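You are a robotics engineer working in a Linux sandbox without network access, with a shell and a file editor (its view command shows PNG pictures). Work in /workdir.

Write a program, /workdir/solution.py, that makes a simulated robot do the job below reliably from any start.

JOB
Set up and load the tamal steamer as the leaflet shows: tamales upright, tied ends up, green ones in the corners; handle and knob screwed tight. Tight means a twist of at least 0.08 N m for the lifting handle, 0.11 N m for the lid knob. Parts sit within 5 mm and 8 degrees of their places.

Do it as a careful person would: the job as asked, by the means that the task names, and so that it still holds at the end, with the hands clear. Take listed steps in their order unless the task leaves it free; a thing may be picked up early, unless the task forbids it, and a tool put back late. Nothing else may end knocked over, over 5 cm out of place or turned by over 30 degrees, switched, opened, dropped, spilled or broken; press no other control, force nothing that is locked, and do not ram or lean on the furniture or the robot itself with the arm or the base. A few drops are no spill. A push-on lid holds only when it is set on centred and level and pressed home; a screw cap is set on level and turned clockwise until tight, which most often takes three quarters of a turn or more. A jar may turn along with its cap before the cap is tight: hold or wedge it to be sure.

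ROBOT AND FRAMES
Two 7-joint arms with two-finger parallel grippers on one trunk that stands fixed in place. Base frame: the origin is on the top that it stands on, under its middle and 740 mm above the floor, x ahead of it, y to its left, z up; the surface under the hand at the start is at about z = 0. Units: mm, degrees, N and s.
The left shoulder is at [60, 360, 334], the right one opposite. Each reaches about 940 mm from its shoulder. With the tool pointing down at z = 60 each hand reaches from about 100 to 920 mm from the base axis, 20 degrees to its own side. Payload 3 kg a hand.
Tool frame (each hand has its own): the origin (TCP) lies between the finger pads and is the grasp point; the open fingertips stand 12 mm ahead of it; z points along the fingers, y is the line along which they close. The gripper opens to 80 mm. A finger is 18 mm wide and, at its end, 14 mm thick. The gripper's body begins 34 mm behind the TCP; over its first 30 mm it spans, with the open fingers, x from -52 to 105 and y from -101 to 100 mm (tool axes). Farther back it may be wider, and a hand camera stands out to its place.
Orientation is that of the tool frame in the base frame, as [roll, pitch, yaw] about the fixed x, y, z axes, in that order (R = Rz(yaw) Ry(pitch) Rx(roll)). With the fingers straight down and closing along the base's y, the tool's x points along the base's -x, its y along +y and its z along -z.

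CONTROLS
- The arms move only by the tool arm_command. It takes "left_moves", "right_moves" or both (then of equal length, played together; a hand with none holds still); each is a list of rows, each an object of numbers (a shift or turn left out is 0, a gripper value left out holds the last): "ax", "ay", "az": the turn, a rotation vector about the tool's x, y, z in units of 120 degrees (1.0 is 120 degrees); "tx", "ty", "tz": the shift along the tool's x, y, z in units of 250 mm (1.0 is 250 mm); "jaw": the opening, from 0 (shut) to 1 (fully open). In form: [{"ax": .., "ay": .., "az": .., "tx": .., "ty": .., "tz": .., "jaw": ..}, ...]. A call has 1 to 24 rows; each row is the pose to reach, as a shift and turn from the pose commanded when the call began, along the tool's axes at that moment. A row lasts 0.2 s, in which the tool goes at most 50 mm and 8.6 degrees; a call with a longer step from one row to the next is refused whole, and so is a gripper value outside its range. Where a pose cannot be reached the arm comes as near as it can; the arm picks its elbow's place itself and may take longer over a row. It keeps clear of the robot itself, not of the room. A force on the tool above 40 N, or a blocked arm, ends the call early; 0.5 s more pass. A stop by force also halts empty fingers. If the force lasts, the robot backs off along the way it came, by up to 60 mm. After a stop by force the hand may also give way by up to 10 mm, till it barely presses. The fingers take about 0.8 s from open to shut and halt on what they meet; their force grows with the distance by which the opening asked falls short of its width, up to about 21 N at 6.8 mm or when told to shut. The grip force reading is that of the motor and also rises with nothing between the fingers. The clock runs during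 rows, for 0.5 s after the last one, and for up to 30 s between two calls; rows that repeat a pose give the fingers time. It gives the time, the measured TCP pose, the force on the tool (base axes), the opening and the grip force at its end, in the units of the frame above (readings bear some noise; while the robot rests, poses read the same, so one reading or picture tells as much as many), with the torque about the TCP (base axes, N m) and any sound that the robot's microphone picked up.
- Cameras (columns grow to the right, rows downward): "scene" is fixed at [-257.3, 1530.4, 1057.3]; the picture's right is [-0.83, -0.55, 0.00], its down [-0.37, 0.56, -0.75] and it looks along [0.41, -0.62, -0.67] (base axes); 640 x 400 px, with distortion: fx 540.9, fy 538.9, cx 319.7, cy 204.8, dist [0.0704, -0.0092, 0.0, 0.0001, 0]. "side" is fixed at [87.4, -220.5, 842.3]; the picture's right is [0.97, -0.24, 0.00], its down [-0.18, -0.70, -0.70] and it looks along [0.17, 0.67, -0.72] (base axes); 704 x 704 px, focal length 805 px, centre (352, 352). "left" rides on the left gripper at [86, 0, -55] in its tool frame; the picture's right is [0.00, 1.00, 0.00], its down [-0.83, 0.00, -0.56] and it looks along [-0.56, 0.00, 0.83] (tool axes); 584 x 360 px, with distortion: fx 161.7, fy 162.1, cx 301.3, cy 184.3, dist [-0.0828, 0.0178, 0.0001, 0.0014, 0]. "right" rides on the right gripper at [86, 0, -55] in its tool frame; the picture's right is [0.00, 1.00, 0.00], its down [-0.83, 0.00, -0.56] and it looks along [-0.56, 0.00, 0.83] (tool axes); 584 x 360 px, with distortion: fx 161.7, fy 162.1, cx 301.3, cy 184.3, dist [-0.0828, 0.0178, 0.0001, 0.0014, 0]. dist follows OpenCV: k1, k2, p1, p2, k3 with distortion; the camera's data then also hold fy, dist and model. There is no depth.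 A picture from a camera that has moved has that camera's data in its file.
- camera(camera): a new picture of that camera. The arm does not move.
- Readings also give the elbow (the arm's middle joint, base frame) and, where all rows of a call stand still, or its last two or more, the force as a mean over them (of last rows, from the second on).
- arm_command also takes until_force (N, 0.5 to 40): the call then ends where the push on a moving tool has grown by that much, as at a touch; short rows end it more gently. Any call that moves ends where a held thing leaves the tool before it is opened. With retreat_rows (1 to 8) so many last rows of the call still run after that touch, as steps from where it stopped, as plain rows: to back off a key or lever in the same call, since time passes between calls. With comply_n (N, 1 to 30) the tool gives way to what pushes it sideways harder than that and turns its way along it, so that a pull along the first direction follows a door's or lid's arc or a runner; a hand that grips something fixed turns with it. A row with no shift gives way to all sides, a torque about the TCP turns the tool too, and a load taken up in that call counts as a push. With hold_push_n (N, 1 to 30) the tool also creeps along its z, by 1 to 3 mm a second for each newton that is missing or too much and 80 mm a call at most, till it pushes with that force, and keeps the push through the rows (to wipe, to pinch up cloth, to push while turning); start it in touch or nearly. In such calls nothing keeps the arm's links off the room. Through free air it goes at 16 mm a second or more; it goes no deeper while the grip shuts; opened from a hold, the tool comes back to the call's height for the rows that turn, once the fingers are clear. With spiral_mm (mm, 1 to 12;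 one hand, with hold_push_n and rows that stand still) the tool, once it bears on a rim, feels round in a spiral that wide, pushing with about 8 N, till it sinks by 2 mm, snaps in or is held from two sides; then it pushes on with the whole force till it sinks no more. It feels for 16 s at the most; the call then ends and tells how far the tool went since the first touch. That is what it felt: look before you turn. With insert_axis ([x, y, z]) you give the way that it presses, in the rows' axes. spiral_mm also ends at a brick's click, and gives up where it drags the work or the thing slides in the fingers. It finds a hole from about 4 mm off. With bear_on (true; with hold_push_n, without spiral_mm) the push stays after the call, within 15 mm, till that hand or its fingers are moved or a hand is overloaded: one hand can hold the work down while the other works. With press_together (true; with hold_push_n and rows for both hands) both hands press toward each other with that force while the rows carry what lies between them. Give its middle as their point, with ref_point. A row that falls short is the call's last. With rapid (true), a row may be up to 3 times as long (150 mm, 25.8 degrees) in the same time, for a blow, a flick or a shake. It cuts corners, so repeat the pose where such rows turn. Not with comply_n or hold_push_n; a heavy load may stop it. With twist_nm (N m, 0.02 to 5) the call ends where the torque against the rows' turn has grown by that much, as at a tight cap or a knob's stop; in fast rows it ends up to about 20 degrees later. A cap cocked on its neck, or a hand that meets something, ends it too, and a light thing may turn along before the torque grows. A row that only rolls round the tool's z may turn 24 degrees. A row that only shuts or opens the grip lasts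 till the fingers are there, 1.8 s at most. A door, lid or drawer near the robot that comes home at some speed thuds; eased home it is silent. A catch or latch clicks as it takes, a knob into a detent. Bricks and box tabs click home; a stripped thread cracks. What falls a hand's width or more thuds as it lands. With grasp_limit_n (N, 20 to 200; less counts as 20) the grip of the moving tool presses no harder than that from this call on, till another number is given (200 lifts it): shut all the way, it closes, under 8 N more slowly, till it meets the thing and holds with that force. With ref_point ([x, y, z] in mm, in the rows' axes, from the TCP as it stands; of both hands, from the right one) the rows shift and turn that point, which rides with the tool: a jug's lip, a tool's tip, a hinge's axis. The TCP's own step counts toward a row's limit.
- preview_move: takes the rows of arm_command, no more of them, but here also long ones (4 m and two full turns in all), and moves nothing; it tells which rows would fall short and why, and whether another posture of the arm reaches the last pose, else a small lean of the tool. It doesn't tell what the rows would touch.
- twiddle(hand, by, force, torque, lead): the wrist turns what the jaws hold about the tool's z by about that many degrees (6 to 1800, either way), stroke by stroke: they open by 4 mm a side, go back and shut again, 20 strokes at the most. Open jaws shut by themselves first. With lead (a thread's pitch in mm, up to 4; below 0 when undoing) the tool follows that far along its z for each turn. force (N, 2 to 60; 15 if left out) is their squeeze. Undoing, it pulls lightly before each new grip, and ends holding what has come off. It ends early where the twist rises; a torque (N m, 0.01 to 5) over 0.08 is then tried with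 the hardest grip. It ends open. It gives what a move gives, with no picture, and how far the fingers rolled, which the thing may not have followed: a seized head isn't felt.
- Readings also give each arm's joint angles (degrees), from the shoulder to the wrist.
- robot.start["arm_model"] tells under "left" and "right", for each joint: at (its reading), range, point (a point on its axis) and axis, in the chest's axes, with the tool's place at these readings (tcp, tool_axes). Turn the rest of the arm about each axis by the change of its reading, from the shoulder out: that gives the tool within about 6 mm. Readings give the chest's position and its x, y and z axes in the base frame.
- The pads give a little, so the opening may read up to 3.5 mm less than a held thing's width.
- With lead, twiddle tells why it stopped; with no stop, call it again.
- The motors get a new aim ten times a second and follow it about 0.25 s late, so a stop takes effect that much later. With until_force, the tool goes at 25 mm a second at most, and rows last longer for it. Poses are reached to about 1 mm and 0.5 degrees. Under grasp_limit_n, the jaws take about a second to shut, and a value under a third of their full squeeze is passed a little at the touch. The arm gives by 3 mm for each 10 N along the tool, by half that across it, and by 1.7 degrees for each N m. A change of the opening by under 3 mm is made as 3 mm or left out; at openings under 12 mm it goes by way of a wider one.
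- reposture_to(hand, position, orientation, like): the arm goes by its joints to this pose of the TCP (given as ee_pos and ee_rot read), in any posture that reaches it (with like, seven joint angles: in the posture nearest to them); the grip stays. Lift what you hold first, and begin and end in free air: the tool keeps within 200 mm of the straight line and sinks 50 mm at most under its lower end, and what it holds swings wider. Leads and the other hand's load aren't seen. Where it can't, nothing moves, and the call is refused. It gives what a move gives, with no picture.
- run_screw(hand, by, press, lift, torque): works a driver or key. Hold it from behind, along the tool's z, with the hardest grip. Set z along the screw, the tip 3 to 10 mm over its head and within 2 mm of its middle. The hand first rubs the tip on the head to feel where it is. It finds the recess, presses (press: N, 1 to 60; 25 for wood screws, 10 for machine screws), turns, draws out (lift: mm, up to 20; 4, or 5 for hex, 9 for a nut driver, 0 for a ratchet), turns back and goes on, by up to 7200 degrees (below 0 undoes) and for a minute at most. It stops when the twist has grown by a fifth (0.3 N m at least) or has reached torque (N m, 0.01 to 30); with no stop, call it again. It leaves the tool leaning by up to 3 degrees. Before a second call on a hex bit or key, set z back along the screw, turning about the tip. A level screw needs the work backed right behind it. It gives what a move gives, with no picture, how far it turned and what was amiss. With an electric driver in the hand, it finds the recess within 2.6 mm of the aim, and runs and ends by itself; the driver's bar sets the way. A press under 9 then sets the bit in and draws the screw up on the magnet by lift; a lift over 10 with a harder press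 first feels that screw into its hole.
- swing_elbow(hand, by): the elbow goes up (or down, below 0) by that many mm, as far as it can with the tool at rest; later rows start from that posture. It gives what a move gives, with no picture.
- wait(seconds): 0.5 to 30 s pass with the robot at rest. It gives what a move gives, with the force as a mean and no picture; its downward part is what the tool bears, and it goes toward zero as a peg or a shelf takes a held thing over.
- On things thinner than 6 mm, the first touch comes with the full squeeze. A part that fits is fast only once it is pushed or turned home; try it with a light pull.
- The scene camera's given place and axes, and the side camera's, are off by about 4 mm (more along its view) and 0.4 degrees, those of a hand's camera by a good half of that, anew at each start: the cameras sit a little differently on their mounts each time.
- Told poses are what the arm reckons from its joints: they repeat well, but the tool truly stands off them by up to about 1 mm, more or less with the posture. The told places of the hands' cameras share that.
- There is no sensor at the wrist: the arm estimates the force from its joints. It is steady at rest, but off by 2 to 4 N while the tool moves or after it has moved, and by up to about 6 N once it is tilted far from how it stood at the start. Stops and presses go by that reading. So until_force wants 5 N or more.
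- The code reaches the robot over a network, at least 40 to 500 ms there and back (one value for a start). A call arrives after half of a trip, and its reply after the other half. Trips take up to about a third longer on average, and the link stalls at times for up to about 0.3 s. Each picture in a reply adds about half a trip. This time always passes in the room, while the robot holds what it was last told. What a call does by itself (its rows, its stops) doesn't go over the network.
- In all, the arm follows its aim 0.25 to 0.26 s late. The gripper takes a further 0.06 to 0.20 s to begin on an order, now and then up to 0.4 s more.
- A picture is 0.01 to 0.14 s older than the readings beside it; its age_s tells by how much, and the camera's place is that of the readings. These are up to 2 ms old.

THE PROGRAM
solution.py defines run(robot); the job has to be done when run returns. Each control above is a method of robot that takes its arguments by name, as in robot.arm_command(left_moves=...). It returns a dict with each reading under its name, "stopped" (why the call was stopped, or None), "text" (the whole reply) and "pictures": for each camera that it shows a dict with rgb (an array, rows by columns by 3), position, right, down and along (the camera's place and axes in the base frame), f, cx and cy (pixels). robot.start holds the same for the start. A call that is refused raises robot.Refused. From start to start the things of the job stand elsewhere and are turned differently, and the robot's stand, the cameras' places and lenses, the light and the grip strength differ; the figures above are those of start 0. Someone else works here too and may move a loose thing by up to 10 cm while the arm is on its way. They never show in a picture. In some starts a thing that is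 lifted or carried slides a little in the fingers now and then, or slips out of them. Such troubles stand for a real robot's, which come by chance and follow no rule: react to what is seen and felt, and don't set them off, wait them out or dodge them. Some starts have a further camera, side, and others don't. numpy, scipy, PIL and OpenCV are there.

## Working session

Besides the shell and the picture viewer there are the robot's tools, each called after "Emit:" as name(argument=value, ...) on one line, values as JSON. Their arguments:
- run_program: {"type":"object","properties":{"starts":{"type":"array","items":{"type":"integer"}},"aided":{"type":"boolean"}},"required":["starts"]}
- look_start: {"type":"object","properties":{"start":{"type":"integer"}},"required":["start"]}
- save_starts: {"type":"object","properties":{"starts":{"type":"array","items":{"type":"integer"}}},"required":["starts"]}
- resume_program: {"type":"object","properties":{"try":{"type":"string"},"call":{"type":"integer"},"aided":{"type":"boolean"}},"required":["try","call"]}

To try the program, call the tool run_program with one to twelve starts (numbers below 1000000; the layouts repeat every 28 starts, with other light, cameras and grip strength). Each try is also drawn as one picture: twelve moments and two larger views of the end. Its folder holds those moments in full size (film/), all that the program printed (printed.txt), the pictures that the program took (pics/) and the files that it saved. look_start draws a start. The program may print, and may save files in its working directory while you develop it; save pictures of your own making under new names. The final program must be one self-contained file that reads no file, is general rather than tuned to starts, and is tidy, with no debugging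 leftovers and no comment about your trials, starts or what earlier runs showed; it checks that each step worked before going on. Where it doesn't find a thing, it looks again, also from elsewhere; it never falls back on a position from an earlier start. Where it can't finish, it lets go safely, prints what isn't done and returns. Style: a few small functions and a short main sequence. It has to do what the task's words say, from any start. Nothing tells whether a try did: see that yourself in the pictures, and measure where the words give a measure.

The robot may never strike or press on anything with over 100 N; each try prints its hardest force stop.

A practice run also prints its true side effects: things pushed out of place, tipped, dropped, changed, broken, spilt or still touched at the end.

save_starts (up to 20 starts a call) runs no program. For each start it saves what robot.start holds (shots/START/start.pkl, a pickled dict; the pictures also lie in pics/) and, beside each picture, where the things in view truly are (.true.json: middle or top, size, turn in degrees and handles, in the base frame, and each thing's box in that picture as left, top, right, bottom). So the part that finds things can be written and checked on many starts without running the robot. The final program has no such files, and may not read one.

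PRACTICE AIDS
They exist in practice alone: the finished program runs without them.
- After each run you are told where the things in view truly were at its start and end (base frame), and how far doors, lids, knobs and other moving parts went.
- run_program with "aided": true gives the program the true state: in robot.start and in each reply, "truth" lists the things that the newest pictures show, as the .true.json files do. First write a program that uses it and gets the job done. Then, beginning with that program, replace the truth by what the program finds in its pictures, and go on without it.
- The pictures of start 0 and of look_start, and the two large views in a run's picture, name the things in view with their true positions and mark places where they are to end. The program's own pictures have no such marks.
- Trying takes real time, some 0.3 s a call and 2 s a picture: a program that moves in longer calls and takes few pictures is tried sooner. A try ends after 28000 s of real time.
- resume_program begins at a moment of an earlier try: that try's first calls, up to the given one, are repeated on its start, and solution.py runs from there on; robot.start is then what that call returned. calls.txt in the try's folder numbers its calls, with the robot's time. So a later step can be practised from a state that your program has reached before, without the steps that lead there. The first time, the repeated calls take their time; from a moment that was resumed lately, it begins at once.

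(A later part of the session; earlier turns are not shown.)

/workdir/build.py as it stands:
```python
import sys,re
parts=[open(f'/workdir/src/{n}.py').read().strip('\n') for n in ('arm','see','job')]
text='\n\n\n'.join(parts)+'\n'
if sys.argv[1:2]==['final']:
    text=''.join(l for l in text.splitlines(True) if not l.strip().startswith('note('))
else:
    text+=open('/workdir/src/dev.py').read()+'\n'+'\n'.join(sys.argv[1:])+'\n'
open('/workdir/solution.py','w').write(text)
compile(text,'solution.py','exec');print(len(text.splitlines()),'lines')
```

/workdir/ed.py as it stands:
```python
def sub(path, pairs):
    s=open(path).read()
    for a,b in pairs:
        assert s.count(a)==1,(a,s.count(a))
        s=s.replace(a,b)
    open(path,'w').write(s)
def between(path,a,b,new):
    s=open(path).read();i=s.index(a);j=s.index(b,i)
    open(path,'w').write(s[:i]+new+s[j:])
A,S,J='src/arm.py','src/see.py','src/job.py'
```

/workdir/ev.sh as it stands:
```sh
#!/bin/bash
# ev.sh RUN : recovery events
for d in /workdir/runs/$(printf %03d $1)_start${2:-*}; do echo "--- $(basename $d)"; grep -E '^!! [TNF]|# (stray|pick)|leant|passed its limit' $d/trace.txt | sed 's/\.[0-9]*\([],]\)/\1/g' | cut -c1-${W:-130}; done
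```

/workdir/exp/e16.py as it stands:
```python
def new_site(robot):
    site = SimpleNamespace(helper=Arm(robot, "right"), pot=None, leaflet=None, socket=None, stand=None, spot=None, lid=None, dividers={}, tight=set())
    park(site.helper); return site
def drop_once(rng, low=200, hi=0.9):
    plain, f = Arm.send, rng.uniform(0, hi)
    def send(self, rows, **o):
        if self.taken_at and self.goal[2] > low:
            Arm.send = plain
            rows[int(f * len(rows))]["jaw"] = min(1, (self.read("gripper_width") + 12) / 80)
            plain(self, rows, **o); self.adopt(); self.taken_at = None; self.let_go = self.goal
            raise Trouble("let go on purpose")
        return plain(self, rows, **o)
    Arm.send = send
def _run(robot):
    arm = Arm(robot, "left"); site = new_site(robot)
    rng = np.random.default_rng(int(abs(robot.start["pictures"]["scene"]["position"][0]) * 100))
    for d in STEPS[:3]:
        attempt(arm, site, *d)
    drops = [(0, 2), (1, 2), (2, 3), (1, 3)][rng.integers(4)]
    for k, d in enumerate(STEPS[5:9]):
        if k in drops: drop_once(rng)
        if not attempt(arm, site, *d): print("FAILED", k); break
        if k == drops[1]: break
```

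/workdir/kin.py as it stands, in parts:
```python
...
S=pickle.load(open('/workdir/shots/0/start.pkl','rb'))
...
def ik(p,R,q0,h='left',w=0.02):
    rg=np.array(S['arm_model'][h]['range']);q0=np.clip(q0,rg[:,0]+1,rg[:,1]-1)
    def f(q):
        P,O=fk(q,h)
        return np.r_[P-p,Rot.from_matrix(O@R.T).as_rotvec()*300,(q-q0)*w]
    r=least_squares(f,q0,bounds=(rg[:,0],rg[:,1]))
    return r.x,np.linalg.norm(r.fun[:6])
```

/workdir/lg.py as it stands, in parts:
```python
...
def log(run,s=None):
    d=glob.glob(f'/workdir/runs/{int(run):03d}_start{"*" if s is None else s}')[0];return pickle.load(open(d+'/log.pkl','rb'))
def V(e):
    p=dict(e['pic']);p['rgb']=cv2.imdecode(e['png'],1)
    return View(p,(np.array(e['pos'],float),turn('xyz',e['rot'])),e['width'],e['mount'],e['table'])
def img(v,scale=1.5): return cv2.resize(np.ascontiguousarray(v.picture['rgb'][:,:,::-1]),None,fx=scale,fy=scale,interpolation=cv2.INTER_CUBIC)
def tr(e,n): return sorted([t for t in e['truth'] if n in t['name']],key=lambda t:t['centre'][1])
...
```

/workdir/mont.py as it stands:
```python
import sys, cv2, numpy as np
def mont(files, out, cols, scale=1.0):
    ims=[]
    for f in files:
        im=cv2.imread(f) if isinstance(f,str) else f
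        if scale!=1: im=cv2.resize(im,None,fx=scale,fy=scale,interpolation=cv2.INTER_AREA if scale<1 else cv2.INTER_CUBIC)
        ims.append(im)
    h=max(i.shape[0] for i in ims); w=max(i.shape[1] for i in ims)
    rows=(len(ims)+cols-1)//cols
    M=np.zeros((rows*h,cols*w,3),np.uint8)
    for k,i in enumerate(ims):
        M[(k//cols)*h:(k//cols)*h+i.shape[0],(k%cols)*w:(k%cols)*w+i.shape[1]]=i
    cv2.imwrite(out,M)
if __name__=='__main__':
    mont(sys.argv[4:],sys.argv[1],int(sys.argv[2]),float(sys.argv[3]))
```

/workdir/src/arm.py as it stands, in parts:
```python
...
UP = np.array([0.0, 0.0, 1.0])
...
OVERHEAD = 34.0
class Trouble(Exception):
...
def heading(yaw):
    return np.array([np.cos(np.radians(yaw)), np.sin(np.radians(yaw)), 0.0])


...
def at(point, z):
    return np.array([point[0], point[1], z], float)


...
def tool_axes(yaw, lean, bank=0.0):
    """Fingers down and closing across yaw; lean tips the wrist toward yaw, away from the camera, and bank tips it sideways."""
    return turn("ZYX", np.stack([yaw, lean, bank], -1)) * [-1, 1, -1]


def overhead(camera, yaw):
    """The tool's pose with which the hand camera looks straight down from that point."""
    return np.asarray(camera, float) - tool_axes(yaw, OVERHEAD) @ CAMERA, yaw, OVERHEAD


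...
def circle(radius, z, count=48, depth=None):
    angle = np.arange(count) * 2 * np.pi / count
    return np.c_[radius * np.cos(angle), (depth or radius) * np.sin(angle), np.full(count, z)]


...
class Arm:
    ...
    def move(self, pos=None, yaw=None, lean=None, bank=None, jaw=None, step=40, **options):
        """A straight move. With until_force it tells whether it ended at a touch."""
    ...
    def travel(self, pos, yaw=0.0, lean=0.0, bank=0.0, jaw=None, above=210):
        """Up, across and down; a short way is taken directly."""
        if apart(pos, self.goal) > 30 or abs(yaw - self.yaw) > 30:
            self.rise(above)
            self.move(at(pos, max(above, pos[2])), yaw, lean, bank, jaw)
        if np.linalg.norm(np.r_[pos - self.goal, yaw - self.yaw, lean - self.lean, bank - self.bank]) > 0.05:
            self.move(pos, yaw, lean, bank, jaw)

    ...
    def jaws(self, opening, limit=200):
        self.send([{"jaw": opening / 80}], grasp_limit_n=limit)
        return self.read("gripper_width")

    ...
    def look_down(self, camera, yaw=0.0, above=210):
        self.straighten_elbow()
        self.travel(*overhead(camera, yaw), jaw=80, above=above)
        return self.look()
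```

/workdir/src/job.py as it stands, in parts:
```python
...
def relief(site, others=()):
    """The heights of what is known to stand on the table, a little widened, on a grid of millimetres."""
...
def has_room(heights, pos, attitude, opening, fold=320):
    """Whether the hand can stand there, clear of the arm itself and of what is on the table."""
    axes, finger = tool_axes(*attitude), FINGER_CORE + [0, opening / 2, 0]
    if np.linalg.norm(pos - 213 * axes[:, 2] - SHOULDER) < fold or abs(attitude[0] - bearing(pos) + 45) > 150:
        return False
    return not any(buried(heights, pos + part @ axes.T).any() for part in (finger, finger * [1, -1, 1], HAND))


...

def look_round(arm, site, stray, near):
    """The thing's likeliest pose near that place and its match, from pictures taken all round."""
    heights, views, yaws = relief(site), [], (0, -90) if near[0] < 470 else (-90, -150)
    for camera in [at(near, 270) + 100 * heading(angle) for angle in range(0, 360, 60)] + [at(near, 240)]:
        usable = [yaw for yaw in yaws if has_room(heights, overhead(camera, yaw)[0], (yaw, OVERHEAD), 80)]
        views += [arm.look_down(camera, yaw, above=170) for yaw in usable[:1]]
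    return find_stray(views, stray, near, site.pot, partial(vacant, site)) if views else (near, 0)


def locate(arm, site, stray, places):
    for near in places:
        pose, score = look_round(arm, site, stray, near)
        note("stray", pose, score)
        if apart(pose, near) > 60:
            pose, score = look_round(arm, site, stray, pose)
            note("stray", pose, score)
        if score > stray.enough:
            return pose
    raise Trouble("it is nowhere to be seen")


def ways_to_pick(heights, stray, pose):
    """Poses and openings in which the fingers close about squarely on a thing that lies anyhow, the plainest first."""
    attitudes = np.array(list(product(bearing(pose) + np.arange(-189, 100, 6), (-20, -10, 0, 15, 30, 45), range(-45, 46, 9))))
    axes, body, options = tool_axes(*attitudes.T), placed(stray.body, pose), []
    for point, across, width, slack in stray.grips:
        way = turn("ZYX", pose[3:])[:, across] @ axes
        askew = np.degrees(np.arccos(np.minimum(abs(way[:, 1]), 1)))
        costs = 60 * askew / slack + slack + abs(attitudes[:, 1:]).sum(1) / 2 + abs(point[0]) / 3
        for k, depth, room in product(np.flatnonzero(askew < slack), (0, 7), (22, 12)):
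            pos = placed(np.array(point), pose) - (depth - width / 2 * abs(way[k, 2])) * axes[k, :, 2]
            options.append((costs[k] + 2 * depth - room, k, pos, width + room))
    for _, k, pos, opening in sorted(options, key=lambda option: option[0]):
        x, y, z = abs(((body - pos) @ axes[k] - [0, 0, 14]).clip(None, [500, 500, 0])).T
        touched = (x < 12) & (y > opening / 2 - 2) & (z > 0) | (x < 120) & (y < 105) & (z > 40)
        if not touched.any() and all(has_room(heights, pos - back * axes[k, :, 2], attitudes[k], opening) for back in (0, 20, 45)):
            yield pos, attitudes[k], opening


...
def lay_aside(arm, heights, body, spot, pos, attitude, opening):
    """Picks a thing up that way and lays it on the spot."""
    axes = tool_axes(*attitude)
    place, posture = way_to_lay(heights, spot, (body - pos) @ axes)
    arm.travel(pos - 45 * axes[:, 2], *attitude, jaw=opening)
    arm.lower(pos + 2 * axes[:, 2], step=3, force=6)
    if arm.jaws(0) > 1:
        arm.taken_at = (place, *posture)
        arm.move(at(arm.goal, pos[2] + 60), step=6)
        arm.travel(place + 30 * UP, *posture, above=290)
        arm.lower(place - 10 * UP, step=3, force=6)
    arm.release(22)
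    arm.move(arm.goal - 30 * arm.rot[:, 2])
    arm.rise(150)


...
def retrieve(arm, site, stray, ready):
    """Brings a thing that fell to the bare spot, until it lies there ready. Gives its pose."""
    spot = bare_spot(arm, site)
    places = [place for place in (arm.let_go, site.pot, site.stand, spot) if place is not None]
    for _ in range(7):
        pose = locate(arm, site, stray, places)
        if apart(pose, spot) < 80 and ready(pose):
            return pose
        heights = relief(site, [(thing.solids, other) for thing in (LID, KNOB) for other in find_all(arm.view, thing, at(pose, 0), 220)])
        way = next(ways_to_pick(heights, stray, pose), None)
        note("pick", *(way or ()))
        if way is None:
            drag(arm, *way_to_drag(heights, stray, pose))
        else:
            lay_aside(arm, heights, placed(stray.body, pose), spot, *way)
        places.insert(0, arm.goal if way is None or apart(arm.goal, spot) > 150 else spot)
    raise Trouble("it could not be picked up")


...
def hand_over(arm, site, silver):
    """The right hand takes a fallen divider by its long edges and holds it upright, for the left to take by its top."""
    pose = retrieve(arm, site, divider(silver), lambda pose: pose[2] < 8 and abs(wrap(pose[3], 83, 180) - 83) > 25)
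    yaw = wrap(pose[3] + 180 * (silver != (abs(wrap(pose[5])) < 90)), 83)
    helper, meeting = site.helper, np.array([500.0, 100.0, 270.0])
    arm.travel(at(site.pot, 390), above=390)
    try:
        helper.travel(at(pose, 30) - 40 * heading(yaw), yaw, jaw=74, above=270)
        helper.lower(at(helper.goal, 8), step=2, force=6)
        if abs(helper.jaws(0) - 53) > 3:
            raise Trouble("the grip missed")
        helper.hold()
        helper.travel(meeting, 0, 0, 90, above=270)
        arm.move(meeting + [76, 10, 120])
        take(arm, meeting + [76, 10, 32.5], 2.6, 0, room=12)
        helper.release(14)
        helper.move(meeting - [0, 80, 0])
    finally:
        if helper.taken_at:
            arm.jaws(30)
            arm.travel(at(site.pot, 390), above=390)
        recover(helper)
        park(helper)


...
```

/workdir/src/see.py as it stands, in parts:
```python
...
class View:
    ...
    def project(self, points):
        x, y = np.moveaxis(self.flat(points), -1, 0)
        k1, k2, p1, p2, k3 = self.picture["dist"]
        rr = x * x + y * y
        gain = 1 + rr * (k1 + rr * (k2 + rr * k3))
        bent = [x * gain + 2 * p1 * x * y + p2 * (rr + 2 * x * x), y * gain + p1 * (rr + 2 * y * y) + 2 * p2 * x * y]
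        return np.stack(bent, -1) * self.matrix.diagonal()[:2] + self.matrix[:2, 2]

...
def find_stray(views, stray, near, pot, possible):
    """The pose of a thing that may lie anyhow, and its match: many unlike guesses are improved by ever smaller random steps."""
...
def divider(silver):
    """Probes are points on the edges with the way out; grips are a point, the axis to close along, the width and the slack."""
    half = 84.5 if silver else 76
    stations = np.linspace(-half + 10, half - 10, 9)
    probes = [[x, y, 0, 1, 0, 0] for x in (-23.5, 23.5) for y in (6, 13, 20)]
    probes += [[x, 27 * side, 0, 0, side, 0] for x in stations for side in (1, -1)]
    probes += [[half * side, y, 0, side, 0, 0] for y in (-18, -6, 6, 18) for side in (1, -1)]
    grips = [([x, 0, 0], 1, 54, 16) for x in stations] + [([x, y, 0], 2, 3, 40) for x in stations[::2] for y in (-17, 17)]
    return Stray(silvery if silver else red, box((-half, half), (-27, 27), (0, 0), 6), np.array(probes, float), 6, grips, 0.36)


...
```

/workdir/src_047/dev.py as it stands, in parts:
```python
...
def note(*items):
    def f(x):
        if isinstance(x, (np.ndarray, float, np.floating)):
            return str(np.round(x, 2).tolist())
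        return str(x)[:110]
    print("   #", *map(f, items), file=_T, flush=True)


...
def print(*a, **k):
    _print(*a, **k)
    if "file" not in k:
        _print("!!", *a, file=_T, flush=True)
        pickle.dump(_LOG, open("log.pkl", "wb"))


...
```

Emit:
run_program(starts=[19], aided=true)

```text
start 19: the program ran to its end; ended at 764 s after 395 calls; force stops 0; side effects: none; picture: runs/052_start19/film.png
truly, at the start (base frame, mm): tamal steamer pot middle [298.0, 583.0, 49.0], turned -85.0 degrees; steaming rack middle [265.0, 979.0, 25.0], turned -94.0 degrees; silver divider middle [340.0, 784.0, 33.0], turned 0.0 degrees; red divider middle [340.0, 852.0, 33.0], turned 0.0 degrees; silver divider middle [340.0, 750.0, 33.0], turned 0.0 degrees; red divider middle [340.0, 818.0, 33.0], turned 0.0 degrees; banana-leaf tamal middle [400.0, 381.0, 28.0], turned -97.0 degrees; banana-leaf tamal middle [396.0, 315.0, 28.0], turned -92.0 degrees; banana-leaf tamal middle [391.0, 243.0, 28.0], turned -95.0 degrees; banana-leaf tamal middle [387.0, 177.0, 28.0], turned -90.0 degrees; corn-husk tamal middle [265.0, 395.0, 28.0], turned -91.0 degrees; corn-husk tamal middle [261.0, 320.0, 28.0], turned -96.0 degrees; corn-husk tamal middle [257.0, 253.0, 28.0], turned -93.0 degrees; corn-husk tamal middle [252.0, 179.0, 28.0], turned -98.0 degrees; domed steamer lid middle [478.0, 1006.0, 34.0], turned -101.0 degrees; lifting handle middle [195.0, 830.0, 39.0], turned -90.0 degrees
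truly, at the end (base frame, mm): tamal steamer pot middle [298.0, 583.0, 49.0], turned -85.0 degrees; steaming rack middle [297.0, 583.0, 29.0], turned -95.0 degrees; silver divider middle [584.0, 98.0, 2.0], turned -137.0 degrees; red divider middle [340.0, 852.0, 33.0], turned 0.0 degrees; silver divider middle [321.0, 585.0, 51.0], turned 95.0 degrees; red divider middle [340.0, 818.0, 33.0], turned 0.0 degrees; banana-leaf tamal middle [400.0, 381.0, 28.0], turned -97.0 degrees; banana-leaf tamal middle [396.0, 315.0, 28.0], turned -92.0 degrees; banana-leaf tamal middle [391.0, 243.0, 28.0], turned -95.0 degrees; banana-leaf tamal middle [387.0, 177.0, 28.0], turned -90.0 degrees; corn-husk tamal middle [265.0, 395.0, 28.0], turned -91.0 degrees; corn-husk tamal middle [261.0, 320.0, 28.0], turned -96.0 degrees; corn-husk tamal middle [257.0, 253.0, 28.0], turned -93.0 degrees; corn-husk tamal middle [252.0, 179.0, 28.0], turned -98.0 degrees; domed steamer lid middle [478.0, 1006.0, 34.0], turned -101.0 degrees; lifting handle middle [297.0, 583.0, 84.0], turned 88.0 degrees
Trouble with a silver divider: let go on purpose.
Trouble with a silver divider: the arm fell short of a pose.
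Trouble with a silver divider: the arm fell short of a pose.
Trouble with a silver divider: the arm fell short of a pose.
Trouble with a silver divider: the arm fell short of a pose.
Trouble with a silver divider: the arm fell short of a pose.
FAILED 1
```

```bash
cd /workdir && ./ev.sh 52 | head -12; grep -m1 -B9 -A6 "fell short" runs/052_start19/trace.txt | cut -c1-230; cat kin.py | head -40
```

```text
--- 052_start19
!! Trouble with a silver divider: let go on purpose.
   # stray [299, 723, 21, 30, -7, 738] 1.28
   # stray [299, 722, 21, 30, -8, 379] 1.59
   # pick [335, 741, 31] [41, 30, 18] 76
   # stray [581, 99, 1, 45, 0, 181] 1.41
!! Trouble with a silver divider: the arm fell short of a pose.
   # stray [581, 99, 1, 44, -0, 542] 1.46
!! Trouble with a silver divider: the arm fell short of a pose.
   # stray [582, 99, 2, 44, -0, 180] 1.46
!! Trouble with a silver divider: the arm fell short of a pose.
   # stray [582, 98, 2, 43, 0, 181] 1.46
340 r travel<recover n12 609.2,129.6,234.7 y-135 l0 F -0.5,-1.0,-2.0 T 0.09 w 53.0 44.7 q 42,39,-1,75,1,65,-184
342 r travel<recover n5 609.8,129.7,73.5 y-135 l-0 F -1.1,-0.4,-0.3 T -0.03 w 53.0 45.0 q 44,52,-2,78,2,50,-185
343 r travel<seat n1 609.5,128.5,43.6 y-135 l-0 F -0.3,-0.6,-1.0 T 0.03 w 53.0 44.9 q 43,55,-2,77,2,48,-185
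346 r lower<seat n10 609.6,128.5,13.1 y-135 l-0 F -0.2,0.0,-0.1 T 0.09 w 53.0 45.1 q 43,59,-1,75,2,46,-184
347 r jaws<release n1 609.6,128.6,13.3 y-135 l-0 F 0.0,0.0,0.6 T 0.09 w 62.8 0.0 q 43,59,-1,75,2,46,-184
349 r recover<hand_over n6 610.1,128.6,234.8 y-135 l-0 F -0.1,-0.2,-0.6 T -0.04 w 62.8 0.1 q 42,39,-1,75,0,66,-184
350 r travel<park n4 609.6,128.8,379.6 y-135 l-0 F -0.9,-0.8,-1.1 T 0.07 w 62.8 0.1 q 42,38,-1,56,1,86,-184
356 r travel<park n24 463.5,-249.9,380.2 y51 l-0 F 0.2,-0.4,-1.2 T 0.07 w 62.8 0.2 q 31,-26,-14,137,-6,68,-30
358 r travel<park n7 420.9,-359.8,380.2 y0 l0 F -1.1,-0.4,0.3 T 0.06 w 62.8 0.0 q 15,-36,-12,145,-8,71,7
!! Trouble with a silver divider: the arm fell short of a pose.
360 l jaws<release n1 296.4,581.7,389.5 y0 l-0 F 1.3,-0.2,1.1 T 0.11 w 40.2 0.0 q 13,-61,-41,146,-35,88,-8
366 l travel<look_down n13 281.9,620.4,209.9 y90 l34 F 0.5,-1.6,1.3 T -0.15 w 80.0 0.0 q -58,-7,0,145,18,73,22
367 l travel<look_down n1 282.3,620.2,176.5 y90 l34 F 0.7,-2.5,1.6 T -0.16 w 80.0 0.0 q -58,-3,0,146,19,67,20
   look 44
   # pot [297.73, 583.48, 0.0, 4.91]
   # ridge [0.0, 0.0]
import numpy as np,pickle
from scipy.spatial.transform import Rotation as Rot
from scipy.optimize import least_squares
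S=pickle.load(open('/workdir/shots/0/start.pkl','rb'))
def fk(q,h='left',all=False):
    m=S['arm_model'][h];R=np.eye(3);t=np.zeros(3);pts=[];axs=[]
    for k in range(7):
        p=np.array(m['point'][k]);a=np.array(m['axis'][k])
        pts.append(R@p+t+[0,0,334]);axs.append(R@a)
        Q=Rot.from_rotvec(a/np.linalg.norm(a)*np.radians(q[k]-m['at'][k])).as_matrix()
        t=t+R@(p-Q@p);R=R@Q
    P=R@np.array(m['tcp'])+t+[0,0,334];O=R@np.array(m['tool_axes']).T
    return (P,O,np.array(pts),np.array(axs)) if all else (P,O)
def ik(p,R,q0,h='left',w=0.02):
    rg=np.array(S['arm_model'][h]['range']);q0=np.clip(q0,rg[:,0]+1,rg[:,1]-1)
    def f(q):
        P,O=fk(q,h)
        return np.r_[P-p,Rot.from_matrix(O@R.T).as_rotvec()*300,(q-q0)*w]
    r=least_squares(f,q0,bounds=(rg[:,0],rg[:,1]))
    return r.x,np.linalg.norm(r.fun[:6])
```

```bash
cd /workdir && grep -m1 -B22 "fell short" runs/052_start19/trace.txt | head -12 | cut -c1-250; python3 - <<'E'
from lg import *
from kin import *
print(S['arm_model']['right']['range'])
for P in [(500,100,270),(500,60,200),(480,100,160),(450,120,270),(420,150,300),(540,100,330)]:
  for yaw in (0,-20,20):
    q=np.array([43,39,-1,75,0,66,43.]);err=0
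    for f in np.linspace(0,1,25):
        q,e=ik(np.array([600,110,270.])*(1-f)+np.array(P)*f,tool_axes(yaw,0,90*f),q,'right');err=max(err,e)
    print(P,yaw,q.round(),round(err))
E
```

```text
   look 43
   # stray [581.2, 99.79, 1.67, 45.12, 0.03, 181.23] 1.41
310 l travel<hand_over n7 579.1,60.6,390.7 y-90 l34 F 0.9,-0.1,-0.5 T 0.17 w 80.0 0.0 q 58,22,-23,83,-19,97,-54
314 l travel<hand_over n15 295.9,582.3,389.3 y0 l-0 F 0.9,-0.1,1.1 T 0.12 w 80.0 0.1 q 13,-61,-41,146,-35,88,-8
320 r travel<hand_over n24 566.6,18.3,294.0 y175 l0 F -0.6,-1.6,-0.3 T 0.04 w 74.1 0.0 q 50,17,-15,103,5,61,-141
322 r travel<hand_over n7 609.3,128.0,270.4 y-135 l-0 F -1.0,0.3,-0.4 T 0.08 w 74.1 0.2 q 44,38,-4,72,2,70,-184
324 r travel<hand_over n6 609.5,128.4,29.8 y-135 l-0 F -1.9,0.2,-0.5 T 0.11 w 74.1 0.1 q 44,57,-4,76,4,48,-186
327 r lower<hand_over n11 609.5,128.4,12.6 y-135 l-0 F -0.6,-2.0,0.6 T 0.14 w 74.1 0.0 q 44,59,-3,75,4,46,-186 stopped in row 11 (right hand): the force on the tool changed by as much as was asked; the commanded pose now 
328 r lower<hand_over n3 609.5,128.7,12.6 y-135 l-0 F -0.8,-1.9,0.6 T 0.13 w 74.1 0.0 q 44,59,-3,75,4,46,-185 stopped in row 3 (right hand): the force on the tool changed by as much as was asked; the commanded pose now l
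330 r jaws<hand_over n1 609.1,128.5,12.6 y-135 l-0 F -0.9,-2.1,0.7 T 0.1 w 53.0 44.6 q 44,59,-3,75,4,46,-185
332 r travel<hand_over n7 608.7,127.4,270.0 y-135 l-0 F -1.1,-0.2,-2.5 T 0.07 w 53.0 44.7 q 43,38,-2,73,2,70,-184
336 r travel<hand_over n24 577.6,119.3,269.8 y162 l-0 F -0.8,0.2,-0.7 T 0.1 w 53.0 45.1 q 51,62,-15,30,1,111,-120
[[-164.0, 164.0], [-99.0, 99.0], [-164.0, 164.0], [6.0, 174.0], [-164.0, 164.0], [-33.0, 179.0], [-209.0, 119.0]]
(500, 100, 270) 0 [  7.  20.  27. 125. 113.  65. -62.] 0
(500, 100, 270) -20 [ 15.  15.  25. 131. 142.  58. -75.] 0
(500, 100, 270) 20 [  2.  29.  29. 114.  88.  74. -51.] 0
(500, 60, 200) 0 [  1.  28.  28. 127. 109.  68. -69.] 0
(500, 60, 200) -20 [  7.  23.  26. 135. 138.  65. -81.] 0
(500, 60, 200) 20 [ -2.  36.  29. 116.  83.  75. -58.] 0
(480, 100, 160) 0 [ -0.  38.  35. 123. 110.  62. -76.] 0
(480, 100, 160) -20 [  6.  33.  32. 130. 141.  63. -90.] 0
(480, 100, 160) 20 [ -2.  44.  34. 113.  83.  68. -62.] 0
(450, 120, 270) 0 [ 13.  16.  26. 131. 120.  65. -65.] 0
(450, 120, 270) -20 [ 22.  11.  23. 136. 149.  58. -78.] 0
(450, 120, 270) 20 [  6.  25.  29. 121.  94.  73. -55.] 0
(420, 150, 300) 0 [ 19.  12.  26. 131. 125.  61. -63.] 0
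(420, 150, 300) -20 [ 28.   7.  22. 135. 155.  54. -78.] 0
(420, 150, 300) 20 [ 11.  20.  29. 123.  99.  71. -53.] 0
(540, 100, 330) 0 [  8.  17.  24. 119. 110.  64. -52.] 0
(540, 100, 330) -20 [ 15.  12.  22. 125. 137.  52. -65.] 0
(540, 100, 330) 20 [  3.  27.  28. 108.  86.  76. -42.] 0
```

```bash
cd /workdir && python3 - <<'E'
from ed import *
sub(J,[("        helper.travel(meeting, 0, 0, 90, above=270)\n","        helper.travel(meeting, above=270)\n        helper.move(bank=90)\n"),
("abs(helper.jaws(0) - 53)","abs(helper.jaws(0, limit=30) - 53)"),("if arm.jaws(0) > 1:","if arm.jaws(0, limit=30) > 1:")])
E
python3 build.py "$(cat exp/e16.py)"
```

```text
1403 lines
```

Emit:
run_program(starts=[19], aided=true)

```text
start 19: the program ran to its end; ended at 1205 s after 752 calls; force stops 1, the hardest at 40 N; side effects: none; picture: runs/053_start19/film.png
truly, at the start (base frame, mm): tamal steamer pot middle [298.0, 583.0, 49.0], turned -85.0 degrees; steaming rack middle [265.0, 979.0, 25.0], turned -94.0 degrees; silver divider middle [340.0, 784.0, 33.0], turned 0.0 degrees; red divider middle [340.0, 852.0, 33.0], turned 0.0 degrees; silver divider middle [340.0, 750.0, 33.0], turned 0.0 degrees; red divider middle [340.0, 818.0, 33.0], turned 0.0 degrees; banana-leaf tamal middle [400.0, 381.0, 28.0], turned -97.0 degrees; banana-leaf tamal middle [396.0, 315.0, 28.0], turned -92.0 degrees; banana-leaf tamal middle [391.0, 243.0, 28.0], turned -95.0 degrees; banana-leaf tamal middle [387.0, 177.0, 28.0], turned -90.0 degrees; corn-husk tamal middle [265.0, 395.0, 28.0], turned -91.0 degrees; corn-husk tamal middle [261.0, 320.0, 28.0], turned -96.0 degrees; corn-husk tamal middle [257.0, 253.0, 28.0], turned -93.0 degrees; corn-husk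 tamal middle [252.0, 179.0, 28.0], turned -98.0 degrees; domed steamer lid middle [478.0, 1006.0, 34.0], turned -101.0 degrees; lifting handle middle [195.0, 830.0, 39.0], turned -90.0 degrees
truly, at the end (base frame, mm): tamal steamer pot middle [298.0, 583.0, 49.0], turned -85.0 degrees; steaming rack middle [298.0, 584.0, 29.0], turned -94.0 degrees; silver divider middle [317.0, 702.0, 38.0], turned 23.0 degrees; red divider middle [340.0, 852.0, 33.0], turned 0.0 degrees; silver divider middle [322.0, 585.0, 51.0], turned 95.0 degrees; red divider middle [340.0, 818.0, 33.0], turned 0.0 degrees; banana-leaf tamal middle [400.0, 381.0, 28.0], turned -97.0 degrees; banana-leaf tamal middle [396.0, 315.0, 28.0], turned -92.0 degrees; banana-leaf tamal middle [391.0, 243.0, 28.0], turned -95.0 degrees; banana-leaf tamal middle [387.0, 177.0, 28.0], turned -90.0 degrees; corn-husk tamal middle [265.0, 395.0, 28.0], turned -91.0 degrees; corn-husk tamal middle [261.0, 320.0, 28.0], turned -96.0 degrees; corn-husk tamal middle [257.0, 253.0, 28.0], turned -93.0 degrees; corn-husk tamal middle [252.0, 179.0, 28.0], turned -98.0 degrees; domed steamer lid middle [478.0, 1006.0, 34.0], turned -101.0 degrees; lifting handle middle [298.0, 584.0, 84.0], turned 89.0 degrees
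Trouble with a silver divider: let go on purpose.
Trouble with a silver divider: it is nowhere to be seen.
Trouble with a silver divider: it is nowhere to be seen.
Trouble after a silver divider: the hand met something on its way.
Trouble with a silver divider: it is nowhere to be seen.
Trouble with a silver divider: it is nowhere to be seen.
Trouble with a silver divider: it is nowhere to be seen.
FAILED 1
```

```bash
cd /workdir && ./ev.sh 53 | head -32; grep -m1 -B3 "met something" runs/053_start19/trace.txt | cut -c1-300; python3 - <<'E'
from lg import *
L=log(53,19)
ks=[k for k,e in enumerate(L) if e['tag']=='look_down' and e['step'].startswith('a silver')]
print(ks[:30]); print([(np.round(L[k]['pic']['position'])).tolist() for k in ks[5:22]])
T=np.array([317,702,38.])
ims=[]
for k in ks[7:21]:
    v=V(L[k]);c=np.int32(v.project(T));im=cv2.copyMakeBorder(img(v,1),100,100,100,100,0);ims.append(im[c[1]+10:c[1]+190,c[0]+10:c[0]+190])
mont(ims,'v/a.png',7)
E
```

```text
--- 053_start19
!! Trouble with a silver divider: let go on purpose.
   # stray [187, 523, 89, -76, -22, 346] 0.25
   # stray [66, 420, 22, -25, -0, 666] 0.22
   # stray [413, 540, 87, 59, -30, 733] 0.2
   # stray [532, 531, 96, -94, 36, 1116] 0.22
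   # stray [317, 703, 37, 23, -8, 463] 0.97
   # stray [420, 581, 81, 80, -20, 363] 0.28
   # stray [615, 267, 124, -27, -28, 782] 0.2
   # stray [617, 340, 53, 15, 25, 1088] 0.2
!! Trouble with a silver divider: it is nowhere to be seen.
   # stray [420, 535, 68, 63, -17, 721] 0.2
   # stray [536, 415, 98, -86, 46, 810] 0.23
   # stray [412, 540, 81, 63, -26, 371] 0.2
   # stray [534, 534, 82, 88, -17, 1222] 0.23
   # stray [318, 704, 38, 23, -9, 463] 0.98
   # stray [416, 555, 79, 79, -51, 364] 0.27
   # stray [622, 274, 99, -7, -48, 212] 0.2
   # stray [640, 344, 43, -14, -21, 544] 0.2
!! Trouble with a silver divider: it is nowhere to be seen.
605 l travel<look_down n24 562,306,230.4 y-56 l34 F 0,-1,0.9 T -0.05 w 79.6 0.1 q 10,14,4,115,-24,79,-31 stopped in row 6 (left ha
!! Trouble after a silver divider: the hand met something on its way.
   # stray [129, 520, 117, 20, 53, -19] 0.19
   # stray [-14, 401, 70, 23, -38, 647] 0.25
   # stray [407, 522, 10, -120, -2, 189] 0.17
   # stray [540, 470, 74, 81, 18, 546] 0.26
   # stray [318, 704, 38, 23, -8, 462] 0.95
   # stray [420, 579, 76, 78, -13, 731] 0.25
   # stray [618, 284, 105, -12, -43, 218] 0.21
   # stray [646, 344, 60, 27, 39, 206] 0.21
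!! Trouble with a silver divider: it is nowhere to be seen.
   # stray [148, 506, 103, 16, 25, 321] 0.2
601 l jaws<release n1 622.5,234.6,145.7 y-90 l34 F 1.2,0.9,1.3 T 0.23 w 79.6 0.1 q 14,27,7,111,-40,63,-44
603 l recover n3 623.0,234.1,234.6 y-90 l34 F 0.4,-1.0,-0.3 T 0.09 w 79.6 0.0 q 14,18,9,109,-36,71,-50
605 l travel<look_down n24 562.2,306.7,230.4 y-56 l34 F 0.4,-1.5,0.9 T -0.05 w 79.6 0.1 q 10,14,4,115,-24,79,-31 stopped in row 6 (left hand): the force on the tool passed its limit at 40 N (the readings are from after the 
!! Trouble after a silver divider: the hand met something on its way.
[17, 19, 20, 21, 22, 23, 24, 25, 26, 27, 28, 29, 30, 31, 32, 33, 34, 35, 36, 37, 38, 39, 40, 41, 42, 43, 44, 45, 46, 47]
[[342.0, 784.0, 217.0], [481.0, 260.0, 360.0], [371.0, 617.0, 269.0], [320.0, 704.0, 269.0], [221.0, 704.0, 268.0], [172.0, 617.0, 269.0], [221.0, 530.0, 270.0], [320.0, 532.0, 269.0], [271.0, 618.0, 239.0], [288.0, 523.0, 270.0], [239.0, 609.0, 268.0], [138.0, 611.0, 269.0], [238.0, 437.0, 270.0], [188.0, 523.0, 239.0], [398.0, 584.0, 270.0], [350.0, 668.0, 269.0], [249.0, 670.0, 270.0]]
```

View /workdir/v/a.png

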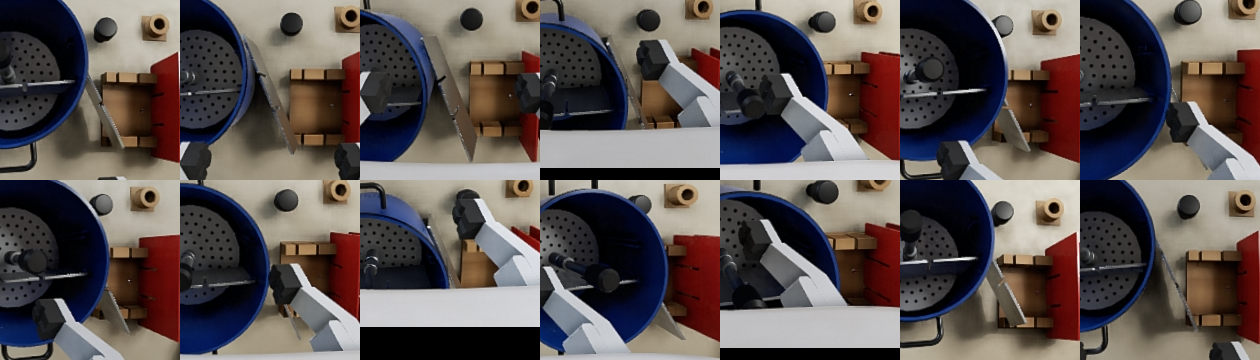

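```bash
cd /workdir && cat > p7.py <<'E'
from ed import *
between(J,"def look_round","def ways_to_pick",'''def locate(arm, site, stray, places):
    """Takes pictures from all round at one place after another, until they show the thing. Gives its pose."""
    heights = relief(site)
    for near in places:
        views, yaws = [], (0, -90) if near[0] < 470 else (-90, -150)
        for offset in [*circle(110, 270, 7), 240 * UP]:
            cameras = [(at(near, 0) + offset + 35 * heading(yaw), yaw) for yaw in yaws]
            usable = [(camera, yaw) for camera, yaw in cameras if has_room(heights, overhead(camera, yaw)[0], (yaw, OVERHEAD), 80)]
            views += [arm.look_down(camera, yaw, above=170) for camera, yaw in usable[:1]]
        pose, score = find_stray(views, stray, near, site.pot, partial(vacant, site)) if views else (None, 0)
        note("stray", pose, score, len(views))
        if score > stray.enough:
            return pose
    raise Trouble("it is nowhere to be seen")


''')
sub(J,[("places = [place for place in (arm.let_go, site.pot, site.stand, spot) if place is not None]",
"places = [place for place in (arm.let_go, (site.pot + site.stand) / 2, site.stand, site.pot, spot) if place is not None]")])
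sub(A,[('''        """Up, across and down; a short way is taken directly."""
''','''        """Up, across and down; a short way is taken directly, a long one keeps away from the table's far side."""
'''),('''            self.move(at(pos, max(above, pos[2])), yaw, lean, bank, jaw)
''','''            over, far = at(pos, max(above, pos[2])), abs(pos[1] - self.goal[1]) > 250
            if far and self.goal[0] > 530:
                self.move(np.r_[450, self.goal[1:]])
            if far and pos[0] > 530:
                self.move(np.r_[450, over[1:]], yaw, lean, bank)
            self.move(over, yaw, lean, bank, jaw)
''')])
sub(S,[("6, grips, 0.36)","6, grips, 0.4)")])
E
python3 p7.py; python3 build.py "$(cat exp/e16.py)"
```

```text
1403 lines
```

Emit:
run_program(starts=[19,2], aided=true)

```text
start 19: the program ran to its end; ended at 593 s after 322 calls; force stops 0; side effects: none; picture: runs/054_start19/film.png
truly, at the start (base frame, mm): tamal steamer pot middle [298.0, 583.0, 49.0], turned -85.0 degrees; steaming rack middle [265.0, 979.0, 25.0], turned -94.0 degrees; silver divider middle [340.0, 784.0, 33.0], turned 0.0 degrees; red divider middle [340.0, 852.0, 33.0], turned 0.0 degrees; silver divider middle [340.0, 750.0, 33.0], turned 0.0 degrees; red divider middle [340.0, 818.0, 33.0], turned 0.0 degrees; banana-leaf tamal middle [400.0, 381.0, 28.0], turned -97.0 degrees; banana-leaf tamal middle [396.0, 315.0, 28.0], turned -92.0 degrees; banana-leaf tamal middle [391.0, 243.0, 28.0], turned -95.0 degrees; banana-leaf tamal middle [387.0, 177.0, 28.0], turned -90.0 degrees; corn-husk tamal middle [265.0, 395.0, 28.0], turned -91.0 degrees; corn-husk tamal middle [261.0, 320.0, 28.0], turned -96.0 degrees; corn-husk tamal middle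 [257.0, 253.0, 28.0], turned -93.0 degrees; corn-husk tamal middle [252.0, 179.0, 28.0], turned -98.0 degrees; domed steamer lid middle [478.0, 1006.0, 34.0], turned -101.0 degrees; lifting handle middle [195.0, 830.0, 39.0], turned -90.0 degrees
truly, at the end (base frame, mm): tamal steamer pot middle [298.0, 583.0, 49.0], turned -85.0 degrees; steaming rack middle [298.0, 582.0, 29.0], turned -94.0 degrees; silver divider middle [274.0, 581.0, 51.0], turned 95.0 degrees; red divider middle [295.0, 606.0, 51.0], turned -175.0 degrees; silver divider middle [321.0, 585.0, 51.0], turned 95.0 degrees; red divider middle [300.0, 559.0, 51.0], turned 5.0 degrees; banana-leaf tamal middle [400.0, 381.0, 28.0], turned -97.0 degrees; banana-leaf tamal middle [396.0, 315.0, 28.0], turned -92.0 degrees; banana-leaf tamal middle [391.0, 243.0, 28.0], turned -95.0 degrees; banana-leaf tamal middle [387.0, 177.0, 28.0], turned -90.0 degrees; corn-husk tamal middle [265.0, 395.0, 28.0], turned -91.0 degrees; corn-husk tamal middle [261.0, 320.0, 28.0], turned -96.0 degrees; corn-husk tamal middle [257.0, 253.0, 28.0], turned -93.0 degrees; corn-husk tamal middle [252.0, 179.0, 28.0], turned -98.0 degrees; domed steamer lid middle [478.0, 1006.0, 34.0], turned -101.0 degrees; lifting handle middle [298.0, 582.0, 84.0], turned 88.0 degrees
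Trouble with a silver divider: let go on purpose.
Trouble with a red divider: let go on purpose.

start 2: the program ran to its end; ended at 959 s after 543 calls; force stops 1, the hardest at 40 N; side effects: none; picture: runs/054_start2/film.png
truly, at the start (base frame, mm): tamal steamer pot middle [303.0, 570.0, 49.0], turned -94.0 degrees; steaming rack middle [141.0, 923.0, 25.0], turned -125.0 degrees; silver divider middle [340.0, 734.0, 33.0], turned 0.0 degrees; red divider middle [340.0, 802.0, 33.0], turned 0.0 degrees; silver divider middle [340.0, 700.0, 33.0], turned 0.0 degrees; red divider middle [340.0, 768.0, 33.0], turned 0.0 degrees; banana-leaf tamal middle [368.0, 403.0, 28.0], turned -90.0 degrees; banana-leaf tamal middle [372.0, 337.0, 28.0], turned -85.0 degrees; banana-leaf tamal middle [375.0, 265.0, 28.0], turned -88.0 degrees; banana-leaf tamal middle [378.0, 199.0, 28.0], turned -83.0 degrees; corn-husk tamal middle [233.0, 401.0, 28.0], turned -84.0 degrees; corn-husk tamal middle [237.0, 327.0, 28.0], turned -89.0 degrees; corn-husk tamal middle [240.0, 260.0, 28.0], turned -86.0 degrees; corn-husk tamal middle [244.0, 185.0, 28.0], turned -91.0 degrees; domed steamer lid middle [530.0, 940.0, 34.0], turned -71.0 degrees; lifting handle middle [195.0, 780.0, 39.0], turned -90.0 degrees
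truly, at the end (base frame, mm): tamal steamer pot middle [300.0, 565.0, 49.0], turned -95.0 degrees; steaming rack middle [300.0, 565.0, 29.0], turned -126.0 degrees; silver divider middle [277.0, 567.0, 51.0], turned 85.0 degrees; red divider middle [340.0, 802.0, 33.0], turned 0.0 degrees; silver divider middle [324.0, 562.0, 51.0], turned 85.0 degrees; red divider middle [483.0, 316.0, 2.0], turned -91.0 degrees; banana-leaf tamal middle [368.0, 403.0, 28.0], turned -90.0 degrees; banana-leaf tamal middle [372.0, 337.0, 28.0], turned -85.0 degrees; banana-leaf tamal middle [375.0, 265.0, 28.0], turned -88.0 degrees; banana-leaf tamal middle [378.0, 199.0, 28.0], turned -83.0 degrees; corn-husk tamal middle [233.0, 401.0, 28.0], turned -84.0 degrees; corn-husk tamal middle [237.0, 327.0, 28.0], turned -89.0 degrees; corn-husk tamal middle [240.0, 260.0, 28.0], turned -86.0 degrees; corn-husk tamal middle [244.0, 186.0, 28.0], turned -91.0 degrees; domed steamer lid middle [530.0, 940.0, 34.0], turned -71.0 degrees; lifting handle middle [300.0, 565.0, 84.0], turned 85.0 degrees
Trouble with a red divider: let go on purpose.
Trouble with a red divider: the arm fell short of a pose.
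Trouble with a red divider: the arm fell short of a pose.
Trouble with a red divider: the arm fell short of a pose.
Trouble with a red divider: the arm fell short of a pose.
Trouble with a red divider: it could not be picked up.
FAILED 2
```

```bash
cd /workdir && W=110 ./ev.sh 54 2; grep -B1 "fell short" runs/054_start2/trace.txt | grep -v "^--\|^!!" | cut -c1-220;  grep "drag<\|lower<drag" runs/054_start2/trace.txt | grep -v travel | cut -c1-100 | head -12; python3 - <<'E'
from lg import *
L=log(54,2);last=None
for k,e in enumerate(L):
    T=[(t['centre'],t['yaw'],t['tilt']) for t in tr(e,'red') if t['centre'][1]<760]
    if T and T!=last: print(k,T);last=T
E
```

```text
--- 054_start2
!! Trouble with a red divider: let go on purpose.
   # stray [374, 667, 16, -46, 2, 749] 1.33 8
   # pick [343, 726, 34] [-66, 0, -27] 25
   # stray [573, 121, -0, -116, 0, 360] 1.26 8
   # pick
!! Trouble with a red divider: the arm fell short of a pose.
   # stray [553, 78, -0, 63, -0, 533] 1.37 8
   # pick
   # stray [577, 121, 0, 63, -0, 539] 1.33 8
   # pick
!! Trouble with a red divider: the arm fell short of a pose.
   # stray [601, 161, 0, 63, 0, 180] 1.44 8
   # pick
   # stray [625, 203, -0, 62, -0, 540] 1.3 7
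   # pick
539 l lower<drag n14 624,203,15.4 y62 l0 F -0,0,0.0 T 0.01 w 0.0 0.0 q 11,38,4,117,-6,26,81 stopped in row 10 
!! Trouble with a red divider: the arm fell short of a pose.
   # stray [578, 201, -0, 61, -0, 534] 1.08 8
   # pick
!! Trouble with a red divider: the arm fell short of a pose.
   # stray [529, 199, -0, 60, 0, 534] 1.17 8
   # pick
   # stray [492, 225, 0, 81, 0, 1259] 1.23 8
   # pick
   # stray [499, 273, -0, -97, -0, 360] 1.21 8
   # pick
   # stray [495, 224, -0, 81, -0, 539] 1.25 8
   # pick
   # stray [502, 272, -0, -98, 0, 361] 1.22 8
   # pick
   # stray [496, 224, 0, 81, 0, 539] 1.17 8
   # pick
   # stray [481, 268, 0, 89, 0, 179] 1.26 8
   # pick
!! Trouble with a red divider: it could not be picked up.
!! FAILED 2
312 l drag<retrieve n4 550.3,77.2,145.0 y-117 l-0 F -1.5,1.0,-0.8 T -0.11 w 0.0 33.7 q 15,19,14,124,-7,38,-82
433 l drag<retrieve n4 599.8,165.6,144.2 y63 l-0 F -0.4,0.0,-3.1 T -0.04 w 0.0 32.5 q 9,20,11,122,-6,38,87
547 l drag<retrieve n4 575.6,201.8,143.8 y62 l0 F 0.1,-0.5,-3.6 T -0.14 w 0.0 0.1 q 12,15,5,130,-2,35,81
614 l drag<retrieve n4 529.0,199.5,144.0 y61 l-0 F -0.8,-0.2,-1.3 T -0.16 w 0.0 23.0 q 13,10,5,138,-2,32,82
304 l lower<drag n14 573.1,122.2,15.6 y-117 l-0 F 0.0,-1.2,0.3 T 0.03 w 0.0 33.2 q 15,36,9,121,-12,2
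305 l lower<drag n7 573.2,121.4,15.4 y-117 l-0 F 0.3,-0.2,0.4 T -0.03 w 0.0 32.9 q 15,36,9,121,-12,2
310 l drag<retrieve n24 553.6,78.8,15.4 y-117 l-0 F 0.7,3.2,10.6 T 0.1 w 0.0 33.1 q 20,36,9,121,-13,
312 l drag<retrieve n4 550.3,77.2,145.0 y-117 l-0 F -1.5,1.0,-0.8 T -0.11 w 0.0 33.7 q 15,19,14,124,
373 l lower<drag n14 553.9,78.2,15.5 y63 l-0 F -3.5,0.1,0.4 T 0.04 w 0.0 32.6 q 22,36,7,120,-10,24,1
374 l lower<drag n6 553.9,78.2,15.5 y63 l-0 F -1.7,-0.5,0.6 T 0.03 w 0.0 32.4 q 22,36,7,121,-10,24,1
379 l drag<retrieve n24 577.3,121.5,15.4 y63 l-0 F -2.0,-1.8,8.8 T 0.01 w 0.0 32.4 q 17,36,7,120,-10
381 l drag<retrieve n4 576.9,122.8,145.1 y63 l-0 F 0.1,-0.3,-1.4 T -0.17 w 0.0 32.1 q 15,19,9,123,-5
425 l lower<drag n14 577.4,122.3,15.4 y63 l-0 F -2.7,-1.0,-0.1 T 0.0 w 0.0 32.1 q 16,36,8,120,-12,24
426 l lower<drag n6 577.6,121.3,15.5 y63 l-0 F -2.3,1.2,-0.7 T -0.1 w 0.0 32.8 q 16,36,8,120,-12,24,
431 l drag<retrieve n24 601.0,163.0,15.4 y63 l-0 F -4.2,-5.1,10.7 T -0.07 w 0.0 31.9 q 11,37,8,119,-
433 l drag<retrieve n4 599.8,165.6,144.2 y63 l-0 F -0.4,0.0,-3.1 T -0.04 w 0.0 32.5 q 9,20,11,122,-6
22 [([375.0, 667.0, 16.0], -47.0, 114)]
33 [([572.0, 122.0, 2.0], -117.0, 90)]
41 [([553.0, 79.0, 2.0], -117.0, 90)]
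51 [([576.0, 122.0, 2.0], -117.0, 90)]
59 [([601.0, 162.0, 2.0], -117.0, 90)]
69 [([624.0, 204.0, 2.0], -118.0, 90)]
76 [([578.0, 201.0, 2.0], -119.0, 90)]
86 [([530.0, 200.0, 2.0], -119.0, 90)]
96 [([491.0, 226.0, 2.0], -98.0, 90)]
104 [([499.0, 274.0, 2.0], -98.0, 90)]
112 [([494.0, 225.0, 2.0], -98.0, 90)]
120 [([502.0, 273.0, 2.0], -99.0, 90)]
128 [([496.0, 224.0, 2.0], -99.0, 90)]
136 [([481.0, 269.0, 2.0], -91.0, 90)]
144 [([483.0, 316.0, 2.0], -91.0, 90)]
```

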